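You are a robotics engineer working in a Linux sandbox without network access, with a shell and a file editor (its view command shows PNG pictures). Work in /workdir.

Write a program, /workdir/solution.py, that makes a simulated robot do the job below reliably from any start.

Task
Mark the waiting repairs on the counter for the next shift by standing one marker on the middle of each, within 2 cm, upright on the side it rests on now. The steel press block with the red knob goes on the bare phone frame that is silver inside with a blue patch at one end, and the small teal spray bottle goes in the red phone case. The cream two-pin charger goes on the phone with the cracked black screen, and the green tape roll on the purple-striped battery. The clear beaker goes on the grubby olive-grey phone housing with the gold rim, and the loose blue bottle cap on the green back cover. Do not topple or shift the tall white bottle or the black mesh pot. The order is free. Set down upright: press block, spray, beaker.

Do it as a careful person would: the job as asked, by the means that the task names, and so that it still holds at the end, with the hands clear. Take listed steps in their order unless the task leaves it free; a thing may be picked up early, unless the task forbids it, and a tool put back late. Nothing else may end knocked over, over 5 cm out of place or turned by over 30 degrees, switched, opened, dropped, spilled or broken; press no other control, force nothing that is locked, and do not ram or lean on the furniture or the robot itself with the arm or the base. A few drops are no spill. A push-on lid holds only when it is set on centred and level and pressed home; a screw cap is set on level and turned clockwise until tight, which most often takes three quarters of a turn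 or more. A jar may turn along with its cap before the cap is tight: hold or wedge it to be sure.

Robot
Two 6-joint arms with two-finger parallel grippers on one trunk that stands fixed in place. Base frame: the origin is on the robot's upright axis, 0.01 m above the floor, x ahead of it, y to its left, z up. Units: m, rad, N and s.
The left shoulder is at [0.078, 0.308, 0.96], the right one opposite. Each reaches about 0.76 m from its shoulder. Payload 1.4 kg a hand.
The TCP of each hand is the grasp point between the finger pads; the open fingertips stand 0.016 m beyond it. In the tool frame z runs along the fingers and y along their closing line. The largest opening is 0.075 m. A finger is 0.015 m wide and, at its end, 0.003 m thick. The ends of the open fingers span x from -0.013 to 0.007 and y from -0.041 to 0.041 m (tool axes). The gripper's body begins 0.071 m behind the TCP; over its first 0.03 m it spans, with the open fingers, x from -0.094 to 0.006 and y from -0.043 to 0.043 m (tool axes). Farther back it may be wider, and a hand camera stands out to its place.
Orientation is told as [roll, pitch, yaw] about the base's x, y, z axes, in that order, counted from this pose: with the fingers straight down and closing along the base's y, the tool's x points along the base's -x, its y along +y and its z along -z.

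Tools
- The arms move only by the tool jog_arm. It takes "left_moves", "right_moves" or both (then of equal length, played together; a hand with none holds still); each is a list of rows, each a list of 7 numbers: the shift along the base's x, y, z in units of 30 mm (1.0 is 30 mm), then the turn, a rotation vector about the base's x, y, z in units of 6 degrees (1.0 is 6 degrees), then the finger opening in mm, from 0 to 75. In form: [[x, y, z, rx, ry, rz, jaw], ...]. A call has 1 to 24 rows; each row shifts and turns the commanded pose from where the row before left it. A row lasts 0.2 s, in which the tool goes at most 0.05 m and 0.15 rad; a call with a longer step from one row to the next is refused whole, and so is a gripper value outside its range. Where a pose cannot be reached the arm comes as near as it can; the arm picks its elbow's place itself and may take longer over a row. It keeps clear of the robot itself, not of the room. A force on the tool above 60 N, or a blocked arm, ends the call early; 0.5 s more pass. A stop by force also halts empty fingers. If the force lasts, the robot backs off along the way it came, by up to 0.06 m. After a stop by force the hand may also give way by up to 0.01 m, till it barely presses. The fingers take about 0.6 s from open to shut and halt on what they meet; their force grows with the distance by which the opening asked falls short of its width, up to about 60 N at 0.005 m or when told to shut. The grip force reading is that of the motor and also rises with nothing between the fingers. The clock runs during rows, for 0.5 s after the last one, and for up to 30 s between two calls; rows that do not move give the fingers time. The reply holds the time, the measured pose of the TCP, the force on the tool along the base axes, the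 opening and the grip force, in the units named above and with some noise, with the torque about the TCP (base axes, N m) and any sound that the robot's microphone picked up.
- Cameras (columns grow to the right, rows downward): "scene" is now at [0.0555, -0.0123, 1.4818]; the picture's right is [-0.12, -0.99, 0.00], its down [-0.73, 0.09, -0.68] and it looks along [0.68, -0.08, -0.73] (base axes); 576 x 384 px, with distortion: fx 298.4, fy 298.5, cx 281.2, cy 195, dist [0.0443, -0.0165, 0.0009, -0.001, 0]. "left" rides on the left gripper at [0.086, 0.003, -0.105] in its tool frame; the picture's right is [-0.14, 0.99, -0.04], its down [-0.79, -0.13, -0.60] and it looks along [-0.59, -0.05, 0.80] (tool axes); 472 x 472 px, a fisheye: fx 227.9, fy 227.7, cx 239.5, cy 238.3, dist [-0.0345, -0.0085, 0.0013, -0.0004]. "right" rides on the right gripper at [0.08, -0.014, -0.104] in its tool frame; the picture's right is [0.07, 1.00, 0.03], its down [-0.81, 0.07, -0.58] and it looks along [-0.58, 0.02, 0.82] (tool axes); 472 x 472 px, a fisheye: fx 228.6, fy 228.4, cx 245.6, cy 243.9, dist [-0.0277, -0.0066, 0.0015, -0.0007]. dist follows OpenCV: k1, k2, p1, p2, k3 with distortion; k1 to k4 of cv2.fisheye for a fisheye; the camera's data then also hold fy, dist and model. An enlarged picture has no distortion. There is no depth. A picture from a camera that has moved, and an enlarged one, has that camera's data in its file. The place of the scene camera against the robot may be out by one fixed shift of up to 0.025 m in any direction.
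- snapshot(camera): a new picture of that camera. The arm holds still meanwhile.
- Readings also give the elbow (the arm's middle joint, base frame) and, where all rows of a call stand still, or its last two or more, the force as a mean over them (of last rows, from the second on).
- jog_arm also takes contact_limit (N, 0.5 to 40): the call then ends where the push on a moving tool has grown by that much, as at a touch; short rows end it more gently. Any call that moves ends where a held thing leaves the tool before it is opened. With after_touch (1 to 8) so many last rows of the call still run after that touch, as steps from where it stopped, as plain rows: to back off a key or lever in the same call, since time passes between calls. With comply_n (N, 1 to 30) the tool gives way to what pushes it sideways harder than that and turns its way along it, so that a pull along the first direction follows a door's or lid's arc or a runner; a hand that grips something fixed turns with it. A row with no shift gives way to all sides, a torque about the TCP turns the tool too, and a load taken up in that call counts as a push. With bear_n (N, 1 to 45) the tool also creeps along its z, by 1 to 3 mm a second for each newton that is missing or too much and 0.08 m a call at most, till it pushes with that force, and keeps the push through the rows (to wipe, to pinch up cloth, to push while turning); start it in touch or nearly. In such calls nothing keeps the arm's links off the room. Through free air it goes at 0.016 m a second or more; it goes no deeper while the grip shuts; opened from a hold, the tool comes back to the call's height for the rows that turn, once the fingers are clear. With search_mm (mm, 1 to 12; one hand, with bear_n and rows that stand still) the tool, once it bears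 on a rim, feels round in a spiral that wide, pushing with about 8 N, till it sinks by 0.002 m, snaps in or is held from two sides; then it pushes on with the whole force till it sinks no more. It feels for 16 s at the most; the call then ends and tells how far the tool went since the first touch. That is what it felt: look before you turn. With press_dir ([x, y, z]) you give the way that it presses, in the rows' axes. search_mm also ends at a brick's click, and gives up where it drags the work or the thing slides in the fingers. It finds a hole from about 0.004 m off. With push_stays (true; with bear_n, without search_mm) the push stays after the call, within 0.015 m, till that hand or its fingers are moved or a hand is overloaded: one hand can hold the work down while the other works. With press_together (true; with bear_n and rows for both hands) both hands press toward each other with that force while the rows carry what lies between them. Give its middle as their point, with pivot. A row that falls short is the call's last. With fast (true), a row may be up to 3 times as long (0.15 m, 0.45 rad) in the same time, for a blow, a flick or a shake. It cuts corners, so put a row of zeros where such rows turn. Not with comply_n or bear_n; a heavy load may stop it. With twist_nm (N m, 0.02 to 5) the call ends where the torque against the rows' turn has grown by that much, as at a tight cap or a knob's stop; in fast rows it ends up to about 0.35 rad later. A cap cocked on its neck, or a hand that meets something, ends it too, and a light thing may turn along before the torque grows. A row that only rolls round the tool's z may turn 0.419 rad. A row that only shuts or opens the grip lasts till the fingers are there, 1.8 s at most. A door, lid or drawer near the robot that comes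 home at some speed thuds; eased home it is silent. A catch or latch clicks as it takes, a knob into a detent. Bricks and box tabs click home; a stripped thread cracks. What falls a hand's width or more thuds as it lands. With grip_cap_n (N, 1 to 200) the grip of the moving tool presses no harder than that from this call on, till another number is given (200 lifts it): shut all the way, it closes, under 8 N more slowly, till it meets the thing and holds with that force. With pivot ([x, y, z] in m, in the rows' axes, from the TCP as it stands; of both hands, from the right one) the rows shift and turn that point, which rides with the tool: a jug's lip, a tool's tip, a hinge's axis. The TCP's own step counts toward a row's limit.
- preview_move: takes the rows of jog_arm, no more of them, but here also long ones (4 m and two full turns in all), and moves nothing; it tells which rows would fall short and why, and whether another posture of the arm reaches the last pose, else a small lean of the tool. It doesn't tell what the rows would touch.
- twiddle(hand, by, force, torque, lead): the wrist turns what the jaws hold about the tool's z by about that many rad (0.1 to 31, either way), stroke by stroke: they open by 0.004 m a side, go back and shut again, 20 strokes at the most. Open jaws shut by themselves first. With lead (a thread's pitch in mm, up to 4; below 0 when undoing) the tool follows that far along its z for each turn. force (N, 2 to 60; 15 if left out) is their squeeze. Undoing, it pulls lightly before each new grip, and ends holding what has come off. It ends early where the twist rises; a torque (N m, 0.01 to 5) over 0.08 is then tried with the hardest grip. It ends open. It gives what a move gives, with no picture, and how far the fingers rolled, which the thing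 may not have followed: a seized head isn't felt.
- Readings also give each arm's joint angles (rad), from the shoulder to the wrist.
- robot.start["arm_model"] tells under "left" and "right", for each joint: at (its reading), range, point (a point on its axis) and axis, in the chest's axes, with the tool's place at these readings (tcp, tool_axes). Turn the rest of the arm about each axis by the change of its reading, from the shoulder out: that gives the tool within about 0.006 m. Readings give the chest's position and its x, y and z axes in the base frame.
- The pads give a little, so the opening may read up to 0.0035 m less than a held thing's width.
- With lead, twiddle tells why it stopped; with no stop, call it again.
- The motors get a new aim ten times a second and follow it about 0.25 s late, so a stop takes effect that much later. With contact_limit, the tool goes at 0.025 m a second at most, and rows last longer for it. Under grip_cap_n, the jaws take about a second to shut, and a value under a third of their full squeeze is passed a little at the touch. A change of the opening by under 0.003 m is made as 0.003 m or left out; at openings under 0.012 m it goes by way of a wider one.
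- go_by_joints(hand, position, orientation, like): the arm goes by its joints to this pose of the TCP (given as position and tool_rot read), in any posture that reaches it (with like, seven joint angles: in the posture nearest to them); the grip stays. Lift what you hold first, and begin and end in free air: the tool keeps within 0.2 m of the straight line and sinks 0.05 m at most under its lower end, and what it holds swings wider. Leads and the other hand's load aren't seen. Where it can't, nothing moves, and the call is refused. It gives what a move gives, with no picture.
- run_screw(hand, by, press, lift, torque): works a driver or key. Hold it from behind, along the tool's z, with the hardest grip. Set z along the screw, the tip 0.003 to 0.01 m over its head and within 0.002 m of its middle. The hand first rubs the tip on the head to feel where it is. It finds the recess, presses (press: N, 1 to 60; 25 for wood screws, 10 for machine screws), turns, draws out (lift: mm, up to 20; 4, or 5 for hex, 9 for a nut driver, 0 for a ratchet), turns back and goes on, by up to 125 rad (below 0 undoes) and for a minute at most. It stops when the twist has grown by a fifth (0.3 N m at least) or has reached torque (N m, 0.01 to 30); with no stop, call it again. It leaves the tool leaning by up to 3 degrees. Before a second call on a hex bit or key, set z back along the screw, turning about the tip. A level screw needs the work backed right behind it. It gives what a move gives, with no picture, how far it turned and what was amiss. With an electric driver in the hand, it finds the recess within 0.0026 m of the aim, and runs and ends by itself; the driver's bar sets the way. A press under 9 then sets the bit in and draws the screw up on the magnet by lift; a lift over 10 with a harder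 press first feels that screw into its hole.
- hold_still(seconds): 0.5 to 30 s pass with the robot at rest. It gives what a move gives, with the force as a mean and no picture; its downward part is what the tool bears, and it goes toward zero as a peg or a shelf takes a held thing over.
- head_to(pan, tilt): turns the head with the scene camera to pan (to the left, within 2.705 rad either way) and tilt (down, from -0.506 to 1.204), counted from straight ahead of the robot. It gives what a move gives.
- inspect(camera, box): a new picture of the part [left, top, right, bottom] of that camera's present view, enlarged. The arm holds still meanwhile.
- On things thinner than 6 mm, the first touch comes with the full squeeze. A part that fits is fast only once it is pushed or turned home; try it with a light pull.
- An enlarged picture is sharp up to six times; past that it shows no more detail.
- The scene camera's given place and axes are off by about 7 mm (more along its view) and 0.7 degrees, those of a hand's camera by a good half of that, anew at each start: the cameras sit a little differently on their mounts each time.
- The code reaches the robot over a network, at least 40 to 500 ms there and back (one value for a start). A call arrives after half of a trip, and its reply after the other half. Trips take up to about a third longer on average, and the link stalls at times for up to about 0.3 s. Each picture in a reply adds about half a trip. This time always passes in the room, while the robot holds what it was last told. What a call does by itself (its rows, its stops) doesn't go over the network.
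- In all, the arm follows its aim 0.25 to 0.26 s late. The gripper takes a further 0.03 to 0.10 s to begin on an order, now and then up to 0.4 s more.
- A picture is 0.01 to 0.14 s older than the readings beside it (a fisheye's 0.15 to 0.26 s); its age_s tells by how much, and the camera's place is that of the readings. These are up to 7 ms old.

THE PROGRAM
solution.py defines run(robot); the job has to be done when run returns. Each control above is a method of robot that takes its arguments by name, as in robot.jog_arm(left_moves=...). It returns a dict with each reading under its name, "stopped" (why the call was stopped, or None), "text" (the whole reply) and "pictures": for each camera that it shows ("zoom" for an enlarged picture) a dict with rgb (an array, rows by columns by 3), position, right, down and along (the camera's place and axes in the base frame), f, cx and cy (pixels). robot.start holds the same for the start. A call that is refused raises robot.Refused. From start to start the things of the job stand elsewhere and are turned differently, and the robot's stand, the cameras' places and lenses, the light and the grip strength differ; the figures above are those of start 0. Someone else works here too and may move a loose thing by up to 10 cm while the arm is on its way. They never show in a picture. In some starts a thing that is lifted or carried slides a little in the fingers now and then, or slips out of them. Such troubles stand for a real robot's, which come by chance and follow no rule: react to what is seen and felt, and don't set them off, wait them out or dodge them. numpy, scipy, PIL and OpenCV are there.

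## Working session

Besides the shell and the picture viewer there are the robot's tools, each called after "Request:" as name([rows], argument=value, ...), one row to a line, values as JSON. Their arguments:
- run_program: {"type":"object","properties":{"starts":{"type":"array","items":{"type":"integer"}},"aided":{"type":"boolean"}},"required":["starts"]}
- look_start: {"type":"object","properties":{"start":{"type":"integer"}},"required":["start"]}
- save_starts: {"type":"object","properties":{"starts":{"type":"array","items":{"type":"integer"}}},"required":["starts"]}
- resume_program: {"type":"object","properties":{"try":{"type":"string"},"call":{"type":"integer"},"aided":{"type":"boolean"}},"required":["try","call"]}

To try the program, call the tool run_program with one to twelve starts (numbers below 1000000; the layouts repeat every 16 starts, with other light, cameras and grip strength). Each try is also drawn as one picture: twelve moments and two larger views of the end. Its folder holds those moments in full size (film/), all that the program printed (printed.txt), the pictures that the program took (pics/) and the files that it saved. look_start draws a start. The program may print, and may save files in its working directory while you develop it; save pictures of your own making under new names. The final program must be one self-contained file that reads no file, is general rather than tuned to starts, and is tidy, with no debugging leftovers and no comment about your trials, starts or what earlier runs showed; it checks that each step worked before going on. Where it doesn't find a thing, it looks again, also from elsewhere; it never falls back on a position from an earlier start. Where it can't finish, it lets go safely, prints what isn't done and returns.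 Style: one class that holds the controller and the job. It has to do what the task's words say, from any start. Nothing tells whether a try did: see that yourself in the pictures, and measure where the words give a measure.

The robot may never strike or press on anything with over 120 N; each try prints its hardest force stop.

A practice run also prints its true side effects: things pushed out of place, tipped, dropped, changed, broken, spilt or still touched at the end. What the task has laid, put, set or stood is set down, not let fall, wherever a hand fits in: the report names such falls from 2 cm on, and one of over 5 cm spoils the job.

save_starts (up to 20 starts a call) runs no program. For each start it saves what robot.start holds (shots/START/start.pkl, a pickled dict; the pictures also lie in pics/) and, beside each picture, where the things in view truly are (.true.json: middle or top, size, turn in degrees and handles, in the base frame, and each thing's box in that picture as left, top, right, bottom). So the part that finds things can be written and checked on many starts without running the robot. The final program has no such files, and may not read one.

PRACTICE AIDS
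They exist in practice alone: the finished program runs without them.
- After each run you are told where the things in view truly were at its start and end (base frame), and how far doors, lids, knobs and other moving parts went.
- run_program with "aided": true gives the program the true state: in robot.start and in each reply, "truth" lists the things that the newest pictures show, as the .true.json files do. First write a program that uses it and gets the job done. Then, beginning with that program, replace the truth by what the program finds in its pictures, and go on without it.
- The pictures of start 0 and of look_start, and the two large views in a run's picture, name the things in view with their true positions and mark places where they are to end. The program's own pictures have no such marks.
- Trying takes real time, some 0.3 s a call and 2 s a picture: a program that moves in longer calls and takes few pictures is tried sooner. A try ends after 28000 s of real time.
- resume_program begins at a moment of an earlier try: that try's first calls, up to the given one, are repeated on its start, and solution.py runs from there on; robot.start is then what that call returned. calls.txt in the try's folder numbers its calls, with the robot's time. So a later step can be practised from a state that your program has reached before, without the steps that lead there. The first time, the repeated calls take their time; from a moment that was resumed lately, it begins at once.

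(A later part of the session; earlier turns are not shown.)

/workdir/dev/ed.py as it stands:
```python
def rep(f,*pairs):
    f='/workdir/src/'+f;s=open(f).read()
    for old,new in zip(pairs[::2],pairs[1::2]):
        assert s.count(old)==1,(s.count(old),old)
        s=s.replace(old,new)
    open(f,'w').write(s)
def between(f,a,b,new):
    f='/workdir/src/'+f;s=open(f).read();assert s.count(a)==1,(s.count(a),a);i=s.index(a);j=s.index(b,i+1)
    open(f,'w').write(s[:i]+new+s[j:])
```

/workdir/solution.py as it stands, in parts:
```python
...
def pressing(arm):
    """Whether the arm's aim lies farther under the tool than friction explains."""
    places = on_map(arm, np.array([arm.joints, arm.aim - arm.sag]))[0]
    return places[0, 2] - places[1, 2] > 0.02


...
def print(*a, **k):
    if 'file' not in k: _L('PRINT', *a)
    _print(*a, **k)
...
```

```bash
cd /workdir && sed -n 80,130p src/20_models.py && cat src/40_arm.py src/50_plan.py
```

```text
MODELS = {
    "spray": spray_model(),
    "block": block_model(),
    "cap": round_model(0.0195, 0.016, "blue", np.vstack([circle(0.014, 0.016, 10), circle(0.006, 0.008, 4)])),
    "tape": round_model(0.031, 0.019, "green", circle(0.0245, 0.019, 20)),
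    "bottle": bottle_model(),
    "pot": pot_model(),
    "case": flat_model(0.078, 0.164, 0.010, 0.011, "red", "red", seat=0.002),
    "cover": flat_model(0.074, 0.160, 0.005, 0.009, "jade", seat=0.006),
    "battery": flat_model(0.062, 0.092, 0.005, 0.002, "white",
                          marks=[(patch(-0.028, -0.018, -0.04, 0.04, 0.005), "near purple", 0.4)]),
    "frame": flat_model(0.071, 0.156, 0.007, 0.009, "white", seat=0.006,
                        marks=[(patch(0.004, 0.022, -0.069, -0.06, 0.006), "near blue", 0.3)]),
    "housing": flat_model(0.072, 0.151, 0.007, 0.009, "olive", seat=0.003),
    "box": flat_model(0.092, 0.167, 0.012, 0.003, "black", seat=0.016,
                      marks=[(grid([-0.043, 0.043], np.linspace(-0.07, 0.07, 6), [0.012]), "near white", 0.3)]),
    "phone": flat_model(0.074, 0.159, 0.008, 0.009, "grey", bevel=0.0015),
    "charger": charger_model(),
    "beaker": beaker_model(),
}
LABEL_EDGES = {"spray": (circle(0.019, 0.0205)[::-1], circle(0.019, 0.031), circle(0.019, 0.075)[::-1])}
FLATS = ("case", "cover", "battery", "frame", "housing", "box", "phone")
LOOSE_FITS = ("box", "pot", "bottle")
JOBS = {"beaker": "housing", "tape": "battery", "cap": "cover", "spray": "case", "charger": "phone", "block": "frame"}


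def new_thing(name, pos, yaw=0.0):
    """A thing on the map; pos is the middle of its foot."""
    return Record(name=name, pos=np.array(pos, float), rot=yawed(yaw), scale=1.0)


def placed(thing, points):
    return thing.pos + thing.scale * points @ thing.rot.T


def gap_to(thing, points):
    """Distance from points to a thing, taking each part as an upright box or cylinder."""
    local = (points - thing.pos) @ thing.rot / thing.scale
    gaps = []
    for corners, _ in MODELS[thing.name].parts:
        low, high = corners.min(0), corners.max(0)
        beyond = np.abs(local - (low + high) / 2) - (high - low) / 2
        if np.hypot(corners[:, 0], corners[:, 1]).max() < 1.001 * high[0]:
            beyond = np.stack([np.hypot(local[..., 0], local[..., 1]) - high[0], beyond[..., 2]], -1)
        gaps.append(np.linalg.norm(np.maximum(beyond, 0), axis=-1) + np.minimum(beyond.max(-1), 0))
    return np.min(gaps, 0) * thing.scale


# ---------------------------------------------------------------- the arm and the gripper

SIDES = {"left": 1, "right": -1}
FINGERS_DOWN = np.diag([-1.0, 1.0, -1.0])
UPPER_ARM, FOREARM, FOREARM_RISE, WRIST_LINK = 0.264, 0.2522, 0.2402, 0.074
TCP_FROM_WRIST = np.array([0.044, 0, 0.1663])
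JOINT_LOW = np.array([-1.5, -1.5, 0.33, -1.51, -1.45, -2.02])
JOINT_HIGH = np.array([1.5, 2.0, 2.9, 1.51, 1.45, 2.02])
OPEN = 0.075
FINGER_EDGE = np.array([[0.006, 0.0144, -0.03], [0.006, 0.0064, -0.008], [0.006, 0.0034, 0.012],
                        [0.006, 0.0005, 0.016], [-0.003, 0, 0.016], [-0.047, 0.002, -0.03]])
FINGER_SECTIONS = [(0.016, -0.004, 0.003), (0.004, -0.016, 0.005), (-0.008, -0.027, 0.007), (-0.02, -0.038, 0.011),
                   (-0.035, -0.052, 0.017), (-0.052, -0.07, 0.025), (-0.07, -0.094, 0.028)]


def shoulder(hand):
    return np.array([0.06, 0.3 * SIDES[hand], 0.96])


def wrist_axes(swing, pitch, aside):
    """The tool's axes before its roll."""
    level = np.array([[0, 0, 1], [0, 1, 0], [-1.0, 0, 0]])
    return yawed(swing) @ turn(np.multiply.outer(pitch, [0, 1, 0])) @ yawed(aside) @ level


def forward(hand, joints):
    """Tool poses for rows of joint angles (swing, shoulder, elbow, wrist pitch, wrist aside, roll)."""
    swing, lean, elbow, bend, aside, roll = joints.T
    slope = lean + elbow - np.pi / 2
    pitch = slope + bend
    out = 0.02 + UPPER_ARM * np.sin(lean) + FOREARM * np.cos(slope - FOREARM_RISE) + WRIST_LINK * np.cos(pitch)
    up = UPPER_ARM * np.cos(lean) - FOREARM * np.sin(slope - FOREARM_RISE) - WRIST_LINK * np.sin(pitch)
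    rot = wrist_axes(swing, pitch, aside) @ yawed(roll)
    return shoulder(hand) + np.c_[out * np.cos(swing), out * np.sin(swing), up] + rot @ TCP_FROM_WRIST, rot


def inverse(hand, pos, rot, least_fold=0.0):
    """Joint angles for rows of tool poses; a pose out of reach keeps its axes and falls short."""
    wrist = pos - rot @ TCP_FROM_WRIST - shoulder(hand)
    swing = np.arctan2(wrist[:, 1], wrist[:, 0])
    along = np.einsum("nji,nj->ni", yawed(swing), rot[:, :, 2])
    pitch, aside = np.arctan2(-along[:, 2], along[:, 0]), np.arcsin(np.clip(along[:, 1], -1, 1))
    across = np.einsum("nji,nj->ni", wrist_axes(swing, pitch, aside), rot[:, :, 0])
    out = np.hypot(wrist[:, 0], wrist[:, 1]) - 0.02 - WRIST_LINK * np.cos(pitch)
    up = wrist[:, 2] + WRIST_LINK * np.sin(pitch)
    fold = np.arccos(np.clip((out ** 2 + up ** 2 - UPPER_ARM ** 2 - FOREARM ** 2) / (2 * UPPER_ARM * FOREARM), -1, 1))
    fold = np.maximum(fold, least_fold)
    lean = np.arctan2(out, up) - np.arctan2(FOREARM * np.sin(fold), UPPER_ARM + FOREARM * np.cos(fold))
    elbow = fold + FOREARM_RISE
    return np.c_[swing, lean, elbow, pitch - lean - elbow + np.pi / 2, aside, np.arctan2(across[:, 1], across[:, 0])]


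# An arm's error has nine numbers: what each joint truly stands at beyond its reading, and the
# shift from the base frame to the map.

def on_map(arm, joints, error=None):
    """True tool poses for rows of joint readings."""
    error = arm.error if error is None else error
    pos, rot = forward(arm.hand, joints + error[:6])
    return pos + error[6:], rot


def joints_for(arm, pos, rot):
    """Joint readings that bring the tool as near to rows of true poses as the arm can."""
    least_fold = max(0.06, JOINT_LOW[2] + arm.error[2] - FOREARM_RISE)
    for _ in range(3):
        wanted = inverse(arm.hand, pos - arm.error[6:], rot, least_fold) - arm.error[:6]
        joints = np.clip(wanted, JOINT_LOW, JOINT_HIGH)
        if np.abs(joints - wanted).max() < 1e-3:
            break
        rot = on_map(arm, joints)[1]
    return joints


def pose_gap(pose, other):
    return np.r_[pose[0] - other[0], turn_vector(pose[1] @ other[1].T)]


def pose_of(arm, error=None):
    """Where the tool truly is."""
    pos, rot = on_map(arm, arm.joints[None], error)
    return pos[0], rot[0]


def pressing(arm):
    """Whether the arm's aim lies farther under the tool than friction explains."""
    places = on_map(arm, np.array([arm.joints, arm.aim - arm.sag]))[0]
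    return places[0, 2] - places[1, 2] > 0.02


def error_slopes(arm, error):
    return np.stack([pose_gap(pose_of(arm, error + 1e-5 * e), pose_of(arm, error)) / 1e-5 for e in np.eye(9)], 1)


def learn_error(arm, seen_pose):
    """Kalman update of the arm's error from a tool pose that its camera has measured."""
    noise = np.diag(np.repeat([0.0004, 0.004], 3) ** 2)
    error = arm.error
    for _ in range(3):
        slopes = error_slopes(arm, error)
        gain = arm.doubt @ slopes.T @ np.linalg.inv(slopes @ arm.doubt @ slopes.T + noise)
        error = arm.error + gain @ (pose_gap(seen_pose, pose_of(arm, error)) + slopes @ (error - arm.error))
    arm.error, arm.doubt = error, arm.doubt - gain @ slopes @ arm.doubt


def leaning(heading, tilt):
    """Tool axes with a level closing line and the fingers leaning out toward the heading."""
    return yawed(heading) @ turn(np.multiply.outer(tilt, [0, -1, 0])) @ FINGERS_DOWN


def finger_points(opening, side):
    """Points on one finger, in tool axes."""
    rows = [[(0.007, 0, z), (0.007, thick, z), (back / 2, 0, z), (back / 2, thick, z), (back, 0.002, z)]
            for z, back, thick in FINGER_SECTIONS]
    return (np.vstack(rows) + [0, opening / 2, 0]) * [1, side, 1]


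def finger_outline(opening):
    """The fingers' outline as their own camera sees it, in tool axes."""
    stretches = []
    for side in (1, -1):
        line = ((FINGER_EDGE + [0, opening / 2, 0]) * [1, side, 1])[::-side]
        points, along = trace(line, 0.0015)
        front = points[:, 2] > -0.029
        stretches.append(Record(points=points[front], along=along[front], colour="shade", weight=1, name="fingers"))
    return stretches


def gripper_solids(opening):
    """Convex solids around the gripper as its own camera sees it, in tool axes."""
    fingers = [finger_points(opening, side) for side in (1, -1)]
    body = grid([-0.09, 0.008], [-0.07, 0.07], [-0.14, -0.066])
    return [part for finger in fingers for part in (finger[:20], finger[15:])] + [body]


def hand_points(arm, opening):
    """Points on the whole hand in tool axes, and the room that each should keep."""
    fingers = np.vstack([finger_points(opening, side) for side in (1, -1)])
    rails = grid([-0.094, -0.069, -0.044, -0.019, 0.006], np.linspace(-0.056, 0.056, 7), [-0.072])
    motor = np.vstack([circle(radius, z, 8) for radius, z in ((0.05, -0.095), (0.032, -0.125), (0.04, -0.166))])
    camera = arm.lens + grid(*[[-0.0115, 0.0115]] * 3) @ arm.lens_axes
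    stalk = arm.lens * grid([0.25, 0.5, 0.75], [1], [1])
    points = np.vstack([fingers, rails, motor - [0.044, 0, 0], camera, stalk])
    return points, np.interp(-points[:, 2], [-0.016, 0.03], [0.003, 0.012])


def tool_axes(orientation):
    return Rotation.from_euler("xyz", orientation).as_matrix() @ FINGERS_DOWN


def read_joints(reply, hand):
    swing, lean, _, elbow, bend, aside, roll = reply[f"{hand}_joint angles"]
    side = SIDES[hand]
    return np.array([-side * swing, lean, elbow, bend, side * (aside - np.pi / 2), -side * roll])


def posture(swing, out, up, tilt):
    """Joint angles that hold the tool so far out and up from the shoulder, leaning by the tilt."""
    joints = inverse("left", shoulder("left") + [[out, 0, up]], leaning([0], [tilt]))[0]
    return np.r_[swing, joints[1:]]


def steps_along(hand, path, pace):
    """Shifts and turns of the tool, none above the pace, that follow a line through joint angles."""
    def steps(marks):
        pos, rot = forward(hand, np.stack([np.interp(marks, np.arange(len(path)), c) for c in path.T], 1))
        return np.diff(pos, axis=0), turn_vector(rot[1:] @ rot[:-1].transpose(0, 2, 1))

    marks = np.linspace(0, len(path) - 1, 20 * len(path))
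    rows = np.max([np.linalg.norm(step, axis=1) / most for step, most in zip(steps(marks), pace)], 0)
    clock = np.r_[0, np.cumsum(rows + 1e-9)]
    return steps(np.interp(np.linspace(0, clock[-1], int(clock[-1]) + 2), clock, marks))

# ---------------------------------------------------------------- planning
# For each marker: the point of the pads that meets it (tool axes), the heights at which it may be
# taken (the first is best), how far the fingers may lean and best do (degrees), its width there,
# the openings to come with, and the squeeze.

TIP_PAD = (-0.001, 0, 0.008)
GRIPS = {
    "cap": Record(pad=TIP_PAD, heights=(0.011, 0.0135), tilts=(-20, 55, 15),
                  width=0.039, openings=(0.06, 0.05), force=12),
    "tape": Record(pad=TIP_PAD, heights=(0.0135, 0.016, 0.018), tilts=(-20, 58, 20),
                   width=0.062, openings=(OPEN,), force=20),
    "charger": Record(pad=TIP_PAD, heights=(0.0135, 0.018, 0.021), tilts=(-30, 55, 15),
                      width=0.03, openings=(0.054, 0.042), force=25),
    "block": Record(pad=(-0.005, 0, 0.001), heights=(0.0375,), tilts=(-20, 62, 25),
                    width=0.032, openings=(0.056,), force=45),
    "spray": Record(pad=(-0.008, 0, -0.002), heights=(0.068, 0.078), tilts=(20, 78, 50),
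                    width=0.038, openings=(0.064, 0.052), force=22),
    "beaker": Record(pad=(-0.004, 0, 0.002), heights=(0.085,), tilts=(0, 36, 22),
                     width=0.005, openings=(0.032,), force=16),
}
BEAKER_WALL, CHARGER_LENGTH = 0.031, 0.039
CLEAR_HEIGHT = 0.185
IMPOSSIBLE = 100.0


def middle_of(thing):
    """The middle of a thing's foot; a charger's pins count for half."""
    return placed(thing, np.array([0.004 if thing.name == "charger" else 0, 0, 0]))


def held_as(thing, pos, rot):
    """The thing in the axes of a tool at this pose."""
    return changed(thing, pos=(thing.pos - pos) @ rot, rot=rot.T @ thing.rot)


def carried(load, pos, rot):
    """A held thing on the map."""
    return changed(load, pos=pos + rot @ load.pos, rot=rot @ load.rot)


def load_points(load):
    corners = np.vstack([corners for corners, _ in MODELS[load.name].parts])
    corners = corners[::max(1, len(corners) // 60) | 1]
    return placed(load, np.vstack([corners, corners[::2] * [1, 1, 0.5]]))


def crowding(world, points, room, ignore=(), lenient=()):
    """The cost of how near rows of point sets come to the counter and the things on it."""
    def lack(gaps, wanted):
        short = (np.maximum(wanted - gaps, 0) / wanted).max(-1)
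        return 4 * short ** 2 + IMPOSSIBLE * np.maximum(short - 1, 0)

    cost = lack(points[..., 2] - world.level, room)
    some = points[:, ::3]
    over, under = (sample(world.clutter.mask, project(world.clutter, p))
                   for p in (some, some * [1, 1, 0] + world.level * UP))
    cost = cost + 2 * np.minimum(over, under).max(-1)
    x, y, z = np.moveaxis(points, -1, 0).astype(np.float32, order="C")
    for thing in world.things.values():
        corners = np.vstack(solids_of([thing]))
        margin = 0.02 if thing.name in FLATS else 0.05
        low, high = (corners.min(0) - margin).tolist(), (corners.max(0) + margin).tolist()
        near = (z < high[2]) & (x > low[0]) & (x < high[0]) & (y > low[1]) & (y < high[1])
        if thing.name in ignore or not near.any():
            continue
        gaps = np.ones(near.shape)
        gaps[near] = gap_to(thing, points[near])
        if thing.name in lenient:
            cost = cost + lack(gaps, np.minimum(room, 0.005))
        elif thing.name in FLATS:
            cost = cost + lack(gaps - max(0, MODELS[thing.name].seat - 0.01), room)
        else:
            cost = cost + lack(gaps, room + 0.004) + np.exp(-np.maximum(gaps.min(-1), 0) / 0.015)
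    return cost


def pose_cost(world, arm, pos, rot, opening, taking=None, ignore=()):
    """For rows of tool poses: the cost of crowding, how far the arm falls short, and its joints."""
    joints = joints_for(arm, pos, rot)
    got_pos, got_rot = on_map(arm, joints)
    short = np.linalg.norm(got_pos - pos, axis=1) + 0.1 * np.linalg.norm(got_rot - rot, axis=(1, 2))
    local, room = hand_points(arm, opening)
    points = got_pos[:, None] + local @ got_rot.transpose(0, 2, 1)
    wrist = got_pos - got_rot @ (TCP_FROM_WRIST + WRIST_LINK * UP)
    forearm = wrist[:, None] + np.linspace(0, 0.4, 9)[:, None] * (shoulder(arm.hand) - wrist)[:, None] - 0.035 * UP
    cost = crowding(world, np.concatenate([points, forearm], 1), np.r_[room, np.full(9, 0.012)], ignore, (taking,))
    return cost, short, joints


def stand_cost(world, arm, pos, rot, opening, taking=None, ignore=()):
    """The cost of working at rows of tool poses and of coming straight down to them."""
    cost = np.full(len(pos), np.inf)
    joints = joints_for(arm, pos, rot)
    got_pos, got_rot = on_map(arm, joints)
    able = (np.linalg.norm(got_pos - pos, axis=1) < 0.0005) & (np.linalg.norm(got_rot - rot, axis=(1, 2)) < 0.01)
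    if able.any():
        slack = np.minimum(joints - JOINT_LOW, JOINT_HIGH - joints)[able]
        ease = (ramp(slack, 0.3, 0) ** 2).sum(1) + 0.25 * joints[able, 4] ** 2 + 0.1 * joints[able, 5] ** 2
        column = [pose_cost(world, arm, pos[able] + rise * UP, rot[able], opening, taking, ignore)
                  for rise in (0, 0.025, 0.05, 0.09, 0.14)]
        cost[able] = ease + np.max([c for c, _, _ in column], 0) + 100 * column[2][1]
    return cost


def grasp_choices(world, arm, thing):
    """The best grasp for each way of holding a marker, cheapest first."""
    grip = GRIPS[thing.name]
    yaw = np.arctan2(thing.rot[1, 0], thing.rot[0, 0])
    headings = yaw + np.radians(np.arange(0, 360, 90 if thing.name == "charger" else 6))
    low, high, best = grip.tilts
    tilts = np.r_[np.arange(low, 36, 6), np.arange(36, high + 1, 2)]
    ways = grid(tilts, grip.heights, (BEAKER_WALL, -BEAKER_WALL) if thing.name == "beaker" else (0,))
    tilt, height, aside = np.repeat(ways, len(headings), 0).T
    heading = np.tile(headings, len(ways))
    rot = leaning(heading, np.radians(tilt))
    pos = thing.pos + thing.scale * (height[:, None] * UP + aside[:, None] * rot[:, :, 1]) - rot @ grip.pad
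    liking = ((tilt - best) / 35) ** 2 + 150 * (height - grip.heights[0])
    by_spout = np.sign(aside) * np.sin(yaw - heading) > 0.45
    over_pins = (thing.name == "charger") & (np.abs(np.sin(yaw - heading)) > 0.5)
    liking += IMPOSSIBLE * (by_spout | over_pins & (height < grip.heights[-1])) + 3 * over_pins
    width = np.where(over_pins, CHARGER_LENGTH, grip.width)
    costs = np.array([liking + 0.8 * rank + stand_cost(world, arm, pos, rot, opening, thing.name,
                                                       ("beaker",) if thing.name == "beaker" else ())
                      for rank, opening in enumerate(grip.openings)])
    picks = costs.min(0).reshape(len(ways), -1).argmin(1) + len(headings) * np.arange(len(ways))
    grasps = [Record(pos=pos[i], rot=rot[i], width=width[i], opening=grip.openings[costs[:, i].argmin()],
                     cost=costs[:, i].min()) for i in picks]
    return sorted((g for g in grasps if g.cost < IMPOSSIBLE), key=lambda g: g.cost)


def seat_of(target):
    return target.pos + MODELS[target.name].seat * UP


def best_setting(world, arm, load, spot, opening, near=None):
    """The cheapest tool pose that stands a held marker upright on a spot, or a little short of it."""
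    spins = np.radians(np.arange(0, 360, 6))
    if near is not None:
        now = near @ load.rot
        spins = spins + np.arctan2(now[1, 0] - now[0, 1], now[0, 0] + now[1, 1])
    spin, short, high = grid(spins, (0, 0.005, 0.01), (0, 0.007)).T
    rot = yawed(spin) @ load.rot.T
    inward = unit((shoulder(arm.hand) - spot) * [1, 1, 0])
    pos = spot + short[:, None] * inward + high[:, None] * UP - rot @ middle_of(load)
    cost = stand_cost(world, arm, pos, rot, opening, ignore=(load.name,)) + 4e4 * short ** 2 + 800 * high
    if near is not None:
        cost += np.linalg.norm(rot - near, axis=(1, 2))
    best = cost.argmin()
    return Record(pos=pos[best], rot=rot[best], cost=cost[best])


def best_route(world, arm, load, start, end):
    """The cheapest way to carry a marker from one tool pose to a little above another."""
    share = np.linspace(0, 1, 15)
    spin = turn_vector(end[1] @ start[1].T)
    spins = [spin] if abs(spin[2]) < 1.5 else [spin, spin - 2 * np.pi * unit(spin)]
    across = unit(np.cross(end[0] - start[0], UP))
    cargo = load_points(load)
    hang = -(cargo @ end[1].T)[:, 2].min()
    room = 0.014 + np.ptp(on_map(arm, np.array([arm.joints, arm.joints + arm.sag]))[0][:, 2])
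    best = Record(cost=np.inf)
    for height in (0.026, 0.034, 0.045, 0.07, 0.115, 0.16):
        for bow, spin in ((b, s) for b in (0, 0.03, -0.03, 0.06, -0.06, 0.1, -0.1) for s in spins):
            effort = 25 * height + 6 * abs(bow)
            if effort >= best.cost:
                continue
            pos = start[0] + np.outer(share, end[0] - start[0]) + np.outer(bow * np.sin(np.pi * share), across)
            pos[:, 2] = world.level + height + hang
            rot = turn(np.outer(share, spin)) @ start[1]
            cost, short, joints = pose_cost(world, arm, pos, rot, GRIPS[load.name].width, ignore=(load.name,))
            pos, rot = on_map(arm, joints)
            cost += crowding(world, pos[:, None] + cargo @ rot.transpose(0, 2, 1), room, (load.name,))
            total = (effort + cost[1:].max() + cost.mean() + 60 * short.max()
                     + IMPOSSIBLE * (np.abs(np.diff(joints, axis=0)).max() > 0.7))
            if total < best.cost:
                best = Record(cost=total, pos=pos, rot=rot)
    return best


def best_plan(world, arms, name):
    """The cheapest arm and grasp that bring a marker to its repair, or None."""
    thing, spot = world.things[name], seat_of(world.things[JOBS[name]])
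    plans = []
    for arm in arms:
        for grasp in grasp_choices(world, arm, thing):
            if plans and grasp.cost > min(p.cost for p in plans) + 1:
                break
            load = held_as(thing, grasp.pos, grasp.rot)
            setting = best_setting(world, arm, load, spot, grasp.opening)
            if setting.cost < IMPOSSIBLE:
                plans.append(Record(name=name, arm=arm, grasp=grasp, load=load, setting=setting,
                                    cost=grasp.cost + setting.cost))
    plans = sorted(plans, key=lambda p: p.cost)[:4]
    for plan in plans:
        plan.cost += best_route(world, plan.arm, plan.load, (plan.grasp.pos, plan.grasp.rot),
                                (plan.setting.pos, plan.setting.rot)).cost
    return min((p for p in plans if p.cost < IMPOSSIBLE), key=lambda p: p.cost, default=None)


def way_up(world, arm, pos, rot, opening, name):
    """Tool places, a centimetre apart, on the freest way from a marker up to where the hand travels."""
    lowest = (hand_points(arm, opening)[0] @ rot.T)[:, 2].min()
    rises = np.arange(0, max(0.005, world.level + CLEAR_HEIGHT - pos[2] - lowest), 0.01)
    back = unit(np.cross(UP, rot[:, 1]))
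    ways = []
    for slope in (0, 0.3, 0.6, 1.0):
        way = pos + np.outer(rises, UP) + np.outer(slope * np.maximum(rises - 0.035, 0), back)
        cost, short, _ = pose_cost(world, arm, way, np.tile(rot, (len(way), 1, 1)), opening, name,
                                   ("beaker",) if name == "beaker" else ())
        ways.append((cost.mean() + 30 * short.mean() + 0.4 * slope, way))
    return min(ways, key=lambda pair: pair[0])[1]
```

```bash
cd /workdir && cat src/60_job.py; awk 'length>120 {print FILENAME": "FNR}' src/*.py
```

```text
# ---------------------------------------------------------------- the controller and the job

TRAVEL, CARRY, CREEP = (0.035, 0.12), (0.016, 0.08), (0.008, 0.05)
DRAWN_IN, LOOKOUT, HELD_UP = (0.264, 0.05, 0), (0.33, 0.11, 0.45), (0.32, 0.12, 1.1)
FIRST_DOUBT = np.diag(np.array([0.02, 0.03, 0.03, 0.04, 0.04, 0.04, 0.012, 0.012, 0.012]) ** 2)
TOLERANCE, GOOD_ENOUGH = 0.02, 0.014
MOST_TRIES = 6


class RepairMarker:
    """Drives the robot through the job. A step that does not work out raises a RuntimeError."""

    def __init__(self, robot):
        self.robot = robot
        self.world = Record(things={}, unseen=set(MODELS), level=0.8, scaled=False, clutter=None)
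        self.arms = []
        for hand in SIDES:
            pos, rot = robot.start[f"{hand}_position"], tool_axes(robot.start[f"{hand}_tool_rot"])
            camera = view_of(robot.start["pictures"][hand])
            joints = read_joints(robot.start, hand)
            self.arms.append(Record(hand=hand, lens=(camera.pos - pos) @ rot, lens_axes=camera.axes @ rot,
                                    error=np.zeros(9), doubt=FIRST_DOUBT, learnt_at=joints,
                                    aim=joints, sag=0, jaw=OPEN, opening=OPEN, load=None))
        self.note(robot.start)

    # ------------------------------------------------------------ moving

    def note(self, reply):
        for arm in self.arms:
            arm.joints, arm.width = read_joints(reply, arm.hand), reply[f"{arm.hand}_gripper_width"]

    def check(self, arm, reply):
        """Takes in the readings after a move, which must have run to its end and kept its load."""
        self.note(reply)
        if reply["stopped"]:
            arm.aim = arm.joints
        if arm.load and arm.width < 0.7 * GRIPS[arm.load.name].width - 0.003:
            self.unload(arm)
            raise RuntimeError("it slipped out of the fingers")
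        if reply["stopped"]:
            raise RuntimeError(reply["stopped"])

    def swing_to(self, arm, joints):
        """Goes through free air by the robot's own joint motion."""
        pos, rot = forward(arm.hand, joints[None])
        orientation = Rotation.from_matrix(rot[0] @ FINGERS_DOWN).as_euler("xyz")
        reply = self.robot.go_by_joints(hand=arm.hand, position=pos[0].tolist(), orientation=orientation.tolist())
        arm.aim = joints
        self.check(arm, reply)

    def follow(self, arm, path, pace, rest=2, **options):
        """Leads the arm's aim through rows of joint angles, then rests for some rows."""
        path = np.vstack([arm.aim, path])
        shifts, turns = steps_along(arm.hand, path, pace)
        rows = np.vstack([np.c_[shifts / 0.03, np.degrees(turns) / 6], np.zeros((rest, 6))])
        rows = np.c_[rows, np.full(len(rows), 1000 * arm.jaw)].tolist()
        arm.aim = path[-1]
        for first in range(0, len(rows), 24):
            self.check(arm, self.robot.jog_arm(**{f"{arm.hand}_moves": rows[first:first + 24]}, **options))

    def move(self, arm, places, rot, pace):
        """Moves the tool through true places on the map."""
        places = np.reshape(places, (-1, 3))
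        self.follow(arm, arm.sag + joints_for(arm, places, np.broadcast_to(rot, (len(places), 3, 3))), pace)

    def settle(self, arm, pos, rot, within=0.0015):
        """Aims beyond a true pose until friction and sag no longer keep the tool from it."""
        places, rots = on_map(arm, joints_for(arm, pos[None], rot[None]))
        for _ in range(6):
            gap = places[0] - pose_of(arm)[0]
            if pressing(arm) or np.linalg.norm(gap * [1, 1, 0.7]) < within:
                break
            beyond = gap[2] * (0.6 if gap[2] > 0 else -0.3) * UP
            self.follow(arm, arm.aim + joints_for(arm, places + beyond, rots) - arm.joints, CREEP)
        return np.linalg.norm(pos - pose_of(arm)[0])

    def set_jaw(self, arm, opening, **options):
        arm.jaw = opening
        self.follow(arm, arm.aim, CREEP, **options)

    def park(self, arm):
        self.swing_to(arm, posture(1.14 * SIDES[arm.hand], *DRAWN_IN))

    # ------------------------------------------------------------ looking

    def hand_view(self, arm, hidden):
        """A hand camera's picture in tool axes, without the parts that the hidden solids cover."""
        picture = self.robot.snapshot(camera=arm.hand)["pictures"][arm.hand]
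        view = changed(view_of(picture), pos=arm.lens, axes=arm.lens_axes)
        rows, columns = np.indices(view.rgb.shape[:2])
        inside = np.hypot(columns - view.centre[0], rows - view.centre[1]) < 228
        return read_colours(view, inside & (cover_mask(view, hidden) < 0.5))

    def head_view(self):
        scene = view_of(self.robot.start["pictures"]["scene"])
        tiles = []
        for corner in grid((-0.87, -0.3, 0.27), (-0.42, -0.04)):
            box = np.clip(scene.centre + scene.focal * [corner, corner + (0.6, 0.4)], 0, scene.rgb.shape[1::-1])
            reply = self.robot.inspect(camera="scene", box=box.round().astype(int).ravel().tolist())
            tiles.append(view_of(reply["pictures"]["zoom"]))
        return mosaic(tiles)

    def find_fingers(self, arm):
        """Holds the hand up against the wall to measure where its camera sits behind the fingers."""
        self.swing_to(arm, posture(0.1 * SIDES[arm.hand], *HELD_UP))
        self.set_jaw(arm, OPEN)
        motion, support = align(self.hand_view(arm, []), finger_outline(arm.width), np.zeros(3),
                                [0.004] * 3 + [0] * 4, (14, 10, 6, 4, 3, 3))
        if support["fingers"] > 0.5:
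            arm.lens = arm.lens - motion[:3]
        self.park(arm)

    def find_unseen(self, view):
        for name in [name for name in MODELS if name in self.world.unseen]:
            thing = detect(view, name, self.world)
            if thing:
                self.world.things[name] = thing
                self.world.unseen.remove(name)

    def survey(self):
        """Maps the counter with the head camera; what that does not show is sought with the hands' cameras."""
        world, view = self.world, self.head_view()
        world.unseen = set(MODELS)
        self.find_unseen(view)
        scales = [t.scale for t in world.things.values() if t.name in JOBS.values()]
        if not scales:
            raise RuntimeError("no repair is in view")
        if not world.scaled:
            scale, world.scaled = np.median(scales), True
            world.level = view.pos[2] + (world.level - view.pos[2]) / scale
            for thing in world.things.values():
                thing.pos, thing.scale = view.pos + (thing.pos - view.pos) / scale, thing.scale / scale
        world.clutter = clutter_of(view, world.things.values())
        for swing, arm in ((swing, arm) for swing in (-0.3, 0.1, -0.7) for arm in self.arms):
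            if world.unseen - set(LOOSE_FITS):
                self.worked(lambda: self.find_unseen(self.look_out(arm, swing * SIDES[arm.hand])))
                self.park(arm)

    def look_out(self, arm, swing):
        """Looks over the counter from high up, trusting little of what was learnt about the arm."""
        self.swing_to(arm, posture(swing, *LOOKOUT))
        self.set_jaw(arm, OPEN)
        arm.doubt, arm.learnt_at = FIRST_DOUBT, arm.joints
        arm.error = arm.error * np.repeat([0.5, 1], (6, 3))
        return self.look(arm)

    def look(self, arm, focus=None):
        """Learns from the hand camera where the arm truly is. Gives the picture, placed on the map."""
        strayed = min(1.0, np.linalg.norm(arm.joints - arm.learnt_at))
        arm.doubt = arm.doubt + np.diag(np.repeat([0.004 + 0.02 * strayed, 0.0007 + 0.003 * strayed], (6, 3)) ** 2)
        view = self.hand_view(arm, gripper_solids(arm.width))
        if arm.load:
            self.check_load(arm, view)
        pos, rot = pose_of(arm)
        view = changed(view, pos=pos + rot @ arm.lens, axes=arm.lens_axes @ rot.T)
        slopes = error_slopes(arm, arm.error)
        freedom = np.sqrt(np.diag(slopes @ arm.doubt @ slopes.T))
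        view, support = register(view, list(self.world.things.values()), pos, freedom, focus)
        if sum(share > 0.55 for share in support.values()) < 2:
            raise RuntimeError("the hand camera's picture does not fit the map")
        rot = view.axes.T @ arm.lens_axes
        learn_error(arm, (view.pos - rot @ arm.lens, rot))
        arm.learnt_at = arm.joints
        return changed(view, support=support)

    def check_load(self, arm, view):
        """Follows a marker that has slid in the fingers, and blanks it out of the picture."""
        pos, rot = pose_of(arm)
        down = -rot[2]
        depths = np.vstack(solids_of([arm.load])) @ down
        to_tips = (finger_points(0, 1) @ down).max() - depths.min() - 0.005
        to_counter = pos[2] - depths.max() - self.world.level + 0.008
        slide = slide_of(view, arm.load, down, min(to_tips, to_counter))
        arm.load = changed(arm.load, pos=arm.load.pos + slide * down)
        view.shown = view.shown * (1 - cover_mask(view, solids_of([arm.load]), 4))

    def track(self, arm, view):
        """Puts things near the hand that have been moved right on the map. Tells whether any were."""
        moved = False
        for name, share in view.support.items():
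            known = self.world.things[name]
            near = np.linalg.norm((known.pos - pose_of(arm)[0])[:2]) < 0.22
            if near and name not in LOOSE_FITS and share < (0.7 if name in FLATS else 0.35):
                thing = detect(view, name, self.world, near=True)
                if thing and thing.support > share + 0.2 and np.linalg.norm(thing.pos - known.pos) > 0.012:
                    self.world.things[name], moved = thing, True
        return moved

    def confirm(self, arm, name):
        """Looks whether a marker and its neighbours still stand where the map has them."""
        view = self.look(arm, name)
        if view.support.get(name, 1) < 0.25 or self.track(arm, view):
            raise RuntimeError("something has been moved")

    # ------------------------------------------------------------ handling one marker

    def aim_for(self, arm, name):
        """The grasp for a marker as the arm is now known, and the way up from it."""
        plan = best_plan(self.world, [arm], name)
        if plan is None:
            raise RuntimeError(f"the {arm.hand} hand cannot bring it to its place")
        return plan.grasp, way_up(self.world, arm, plan.grasp.pos, plan.grasp.rot, plan.grasp.opening, name)

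    def pick(self, arm, name):
        thing = self.world.things[name]
        toward = thing.pos - shoulder(arm.hand)
        self.look_out(arm, np.arctan2(toward[1], toward[0]))
        grasp, way = self.aim_for(arm, name)
        self.move(arm, way[-1], grasp.rot, TRAVEL)
        self.confirm(arm, name)

        grasp, way = self.aim_for(arm, name)
        tips = way[:, 2] + (finger_points(0, 1)[:20] @ grasp.rot.T)[:, 2].min()
        above = min(np.searchsorted(tips, np.vstack(solids_of([thing]))[:, 2].max() + 0.018), len(way) - 1)
        arm.jaw = arm.opening = grasp.opening
        self.move(arm, way[above:][::-1], grasp.rot, CARRY)
        self.confirm(arm, name)
        self.move(arm, way[above - 1], grasp.rot, CREEP)
        self.settle(arm, way[above - 1], grasp.rot, 0.003)
        self.move(arm, way[:above - 1][::-1], grasp.rot, CREEP)
        self.confirm(arm, name)
        if self.settle(arm, grasp.pos, grasp.rot) > 0.007:
            raise RuntimeError("the fingers did not get round it")

        self.set_jaw(arm, 0, rest=3, grip_cap_n=GRIPS[name].force)
        if not max(0.001, 0.9 * grasp.width - 0.004) < arm.width < 1.1 * grasp.width + 0.005:
            raise RuntimeError("the fingers did not take hold of it")
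        arm.load = held_as(self.world.things.pop(name), *pose_of(arm))
        arm.load.pos[1] = held_as(thing, grasp.pos, grasp.rot).pos[1]

    def carry(self, arm, spot, offset):
        """Lifts the load or carries it one low stretch. Once over the spot, gives the pose that stands it there."""
        pos, rot = pose_of(arm)
        near = np.linalg.norm(offset[:2]) < 0.025
        setting = best_setting(self.world, arm, arm.load, spot, arm.opening, rot if near else None)
        route = best_route(self.world, arm, arm.load, (pos, rot), (setting.pos, setting.rot))
        if setting.cost >= IMPOSSIBLE or (route.cost >= IMPOSSIBLE and not near):
            raise RuntimeError("there is no free way to its place")
        if near and offset[2] > 0.008:
            return setting
        if route.pos[0, 2] - pos[2] > 0.011:
            self.move(arm, route.pos[0], route.rot[0], CREEP)
            arm.sag = 0.4 * (arm.aim - arm.joints)
            self.settle(arm, route.pos[0], route.rot[0], 0.005)
        else:
            stretch = np.linalg.norm((route.pos - pos)[:, :2], axis=1) < 0.055
            self.move(arm, route.pos[stretch], route.rot[stretch], CARRY)
        return None

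    def deliver(self, arm, target=None, spot=None):
        """Stands the load on the middle of a target, wherever that has got to, or on a fixed spot."""
        taken = arm.load
        for step in range(20):
            spot = seat_of(self.world.things[target]) if target else spot
            offset = middle_of(carried(arm.load, *pose_of(arm))) - spot
            if np.linalg.norm(offset) < 0.009:
                return self.set_down(arm, pose_of(arm)[0][2] - offset[2])
            setting = self.carry(arm, spot, offset)
            if setting:
                self.move(arm, setting.pos + np.outer([0.02, 0.009], UP), setting.rot, CREEP)
                self.settle(arm, setting.pos + 0.009 * UP, setting.rot, 0.003)
                return self.set_down(arm, setting.pos[2])
            view = self.look(arm, target)
            if not self.track(arm, view) and view.support.get(target, 1) < 0.3:
                raise RuntimeError("its repair is not where it was")
            if target and step == 0 and np.linalg.norm(arm.load.pos - taken.pos) > 0.015:
                raise RuntimeError("it slid in the fingers and needs a new grip")
        raise RuntimeError("it did not arrive over its place")

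    def set_down(self, arm, height):
        """Lowers the load until the arm stops following, which should be at this tool height, and lets go."""
        pos, rot = pose_of(arm)
        lead = arm.aim - joints_for(arm, pos[None], rot[None])
        least_lag = 0
        for depth in np.arange(0.003, pos[2] - height + 0.04, 0.003):
            self.follow(arm, lead + joints_for(arm, pos[None] - depth * UP, rot[None]), CREEP, rest=1)
            now = pose_of(arm)[0][2]
            lag = depth - (pos[2] - now)
            least_lag = min(least_lag + 0.0005, lag)
            if pressing(arm) or lag - least_lag > np.interp(now - height, [-0.002, 0.002, 0.012], [0.004, 0.0065, 0.018]):
                self.follow(arm, arm.joints, CREEP, rest=1)
                return self.let_go(arm)
        raise RuntimeError("nothing was felt under it")

    def unload(self, arm):
        """Puts the load back on the map, standing under the hand."""
        thing = carried(arm.load, *pose_of(arm))
        thing.rot = yawed(np.arctan2(thing.rot[1, 0], thing.rot[0, 0]))
        thing.pos[2] = floor_under(thing, self.world.things.values(), self.world.level)
        self.world.things[thing.name], arm.load, arm.sag = thing, None, 0

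    def let_go(self, arm):
        load = arm.load
        if load:
            self.unload(arm)
        self.set_jaw(arm, arm.opening)
        if load and load.name == "beaker":
            self.rock_free(arm, load)

    def rock_free(self, arm, load):
        """Rocks the opened hand for as long as a thin wall has gone along with one of the fingers."""
        pos, rot = pose_of(arm)
        shifts = grid(np.arange(-0.018, 0.019, 0.002), (-0.003, 0, 0.003)) @ [(0, 1, 0), rot[2]]
        for axis in (np.cross(UP, rot[:, 1]), rot[:, 1]) * 2:
            view = self.hand_view(arm, gripper_solids(arm.width))
            shares = [edge_share(view, changed(load, pos=load.pos + shift)) for shift in shifts]
            if max(shares) < 0.3 or abs(shifts[np.argmax(shares), 1]) < 0.009:
                return
            for angle in (0.1, -0.1, 0):
                self.move(arm, pos, turn(angle * axis) @ rot, CREEP)

    def withdraw(self, arm, name):
        """Opens the hand, rises clear of the things and parks."""
        if arm.jaw == 0:
            self.let_go(arm)
        pos, rot = pose_of(arm)
        self.move(arm, way_up(self.world, arm, pos, rot, arm.jaw, name), rot, CARRY)
        self.follow(arm, posture(arm.aim[0], *DRAWN_IN), TRAVEL, rest=0)
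        self.park(arm)

    # ------------------------------------------------------------ the job

    def worked(self, step, subject="robot"):
        try:
            step()
            return True
        except (RuntimeError, self.robot.Refused) as trouble:
            print(f"{subject}: {trouble}")
            return False

    def bring(self, arm, name):
        """One try at standing a marker on its repair. Whatever happens, the hand ends empty and parked."""
        home = middle_of(self.world.things[name])
        if self.worked(lambda: self.pick(arm, name), name):
            self.worked(lambda: self.deliver(arm, JOBS[name]), name)
        if arm.load:
            self.worked(lambda: self.deliver(arm, spot=home), name)
        if arm.load:
            hang = -(pose_of(arm)[1] @ arm.load.pos)[2]
            self.worked(lambda: self.set_down(arm, self.world.level + hang), name)
        if not any(self.worked(lambda: self.withdraw(arm, name), name) for _ in range(3)):
            raise RuntimeError(f"the {arm.hand} hand cannot get clear")

    def miss(self, name):
        """How far a marker was last seen from the middle of its repair."""
        if {name, JOBS[name]} & self.world.unseen:
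            return np.inf
        return np.linalg.norm((middle_of(self.world.things[name]) - self.world.things[JOBS[name]].pos)[:2])

    def next_plan(self, names):
        """The first easy move of a marker that is not in its place yet, else the easiest."""
        plans = []
        for name in names:
            plan = best_plan(self.world, self.arms, name) if GOOD_ENOUGH < self.miss(name) < np.inf else None
            if plan and plan.cost < 10:
                return plan
            plans += [plan] if plan else []
        return min(plans, key=lambda p: p.cost, default=None)

    def mark_repairs(self):
        for arm in self.arms:
            self.find_fingers(arm)
        self.robot.head_to(pan=0.05, tilt=0.92)
        tries = dict.fromkeys(JOBS, 0)
        while True:
            self.survey()
            plan = self.next_plan([name for name in JOBS if tries[name] < MOST_TRIES])
            if plan is None:
                return
            tries[plan.name] += 1
            self.bring(plan.arm, plan.name)

    def work(self):
        self.worked(self.mark_repairs)
        left = [f"{name} on the {JOBS[name]}" for name in JOBS if self.miss(name) > TOLERANCE]
        print("Not done: " + ", ".join(left) if left else "All six markers stand on their repairs.")


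def run(robot):
    RepairMarker(robot).work()
src/60_job.py: 282
```

```bash
cd /workdir/dev && python - <<'E'
from ed import rep
rep('../src/60_job.py' if False else '60_job.py', """            if pressing(arm) or lag - least_lag > np.interp(now - height, [-0.002, 0.002, 0.012], [0.004, 0.0065, 0.018]):
""", """            telling = np.interp(now - height, [-0.002, 0.002, 0.012], [0.004, 0.0065, 0.018])
            if pressing(arm) or lag - least_lag > telling:
""")
E
cd /workdir && awk 'length>120 {print FILENAME": "FNR}' src/*.py; grep -n "telling" src/60_job.py; sh dev/mk.sh && wc solution.py && python - <<'E'
import ast,re,collections
src=open('/workdir/solution.py').read()
t=ast.parse(src)
names=[n.name for n in ast.walk(t) if isinstance(n,(ast.FunctionDef,ast.ClassDef))]
for n in t.body:
    if isinstance(n,ast.Assign):
        for tg in n.targets:
            names+= [x.id for x in ast.walk(tg) if isinstance(x,ast.Name)]
for n in names:
    if len(re.findall(r'\b'+n+r'\b',src))<2: print('unused',n)
for f in ast.walk(t):
    if isinstance(f,ast.FunctionDef):
        st={x.id for x in ast.walk(f) if isinstance(x,ast.Name) and isinstance(x.ctx,ast.Store)}|{a.arg for a in f.args.args}
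        ld={x.id for x in ast.walk(f) if isinstance(x,ast.Name) and isinstance(x.ctx,ast.Load)}
        u=st-ld-{'_','self'}
        if u: print(f.name,u)
print([w for w in ('truth','open(','pickle','imwrite','sleep') if w in src])
E
```

```text
282:            telling = np.interp(now - height, [-0.002, 0.002, 0.012], [0.004, 0.0065, 0.018])
283:            if pressing(arm) or lag - least_lag > telling:
 1353  8101 68369 solution.py
unused __init__
[]
```

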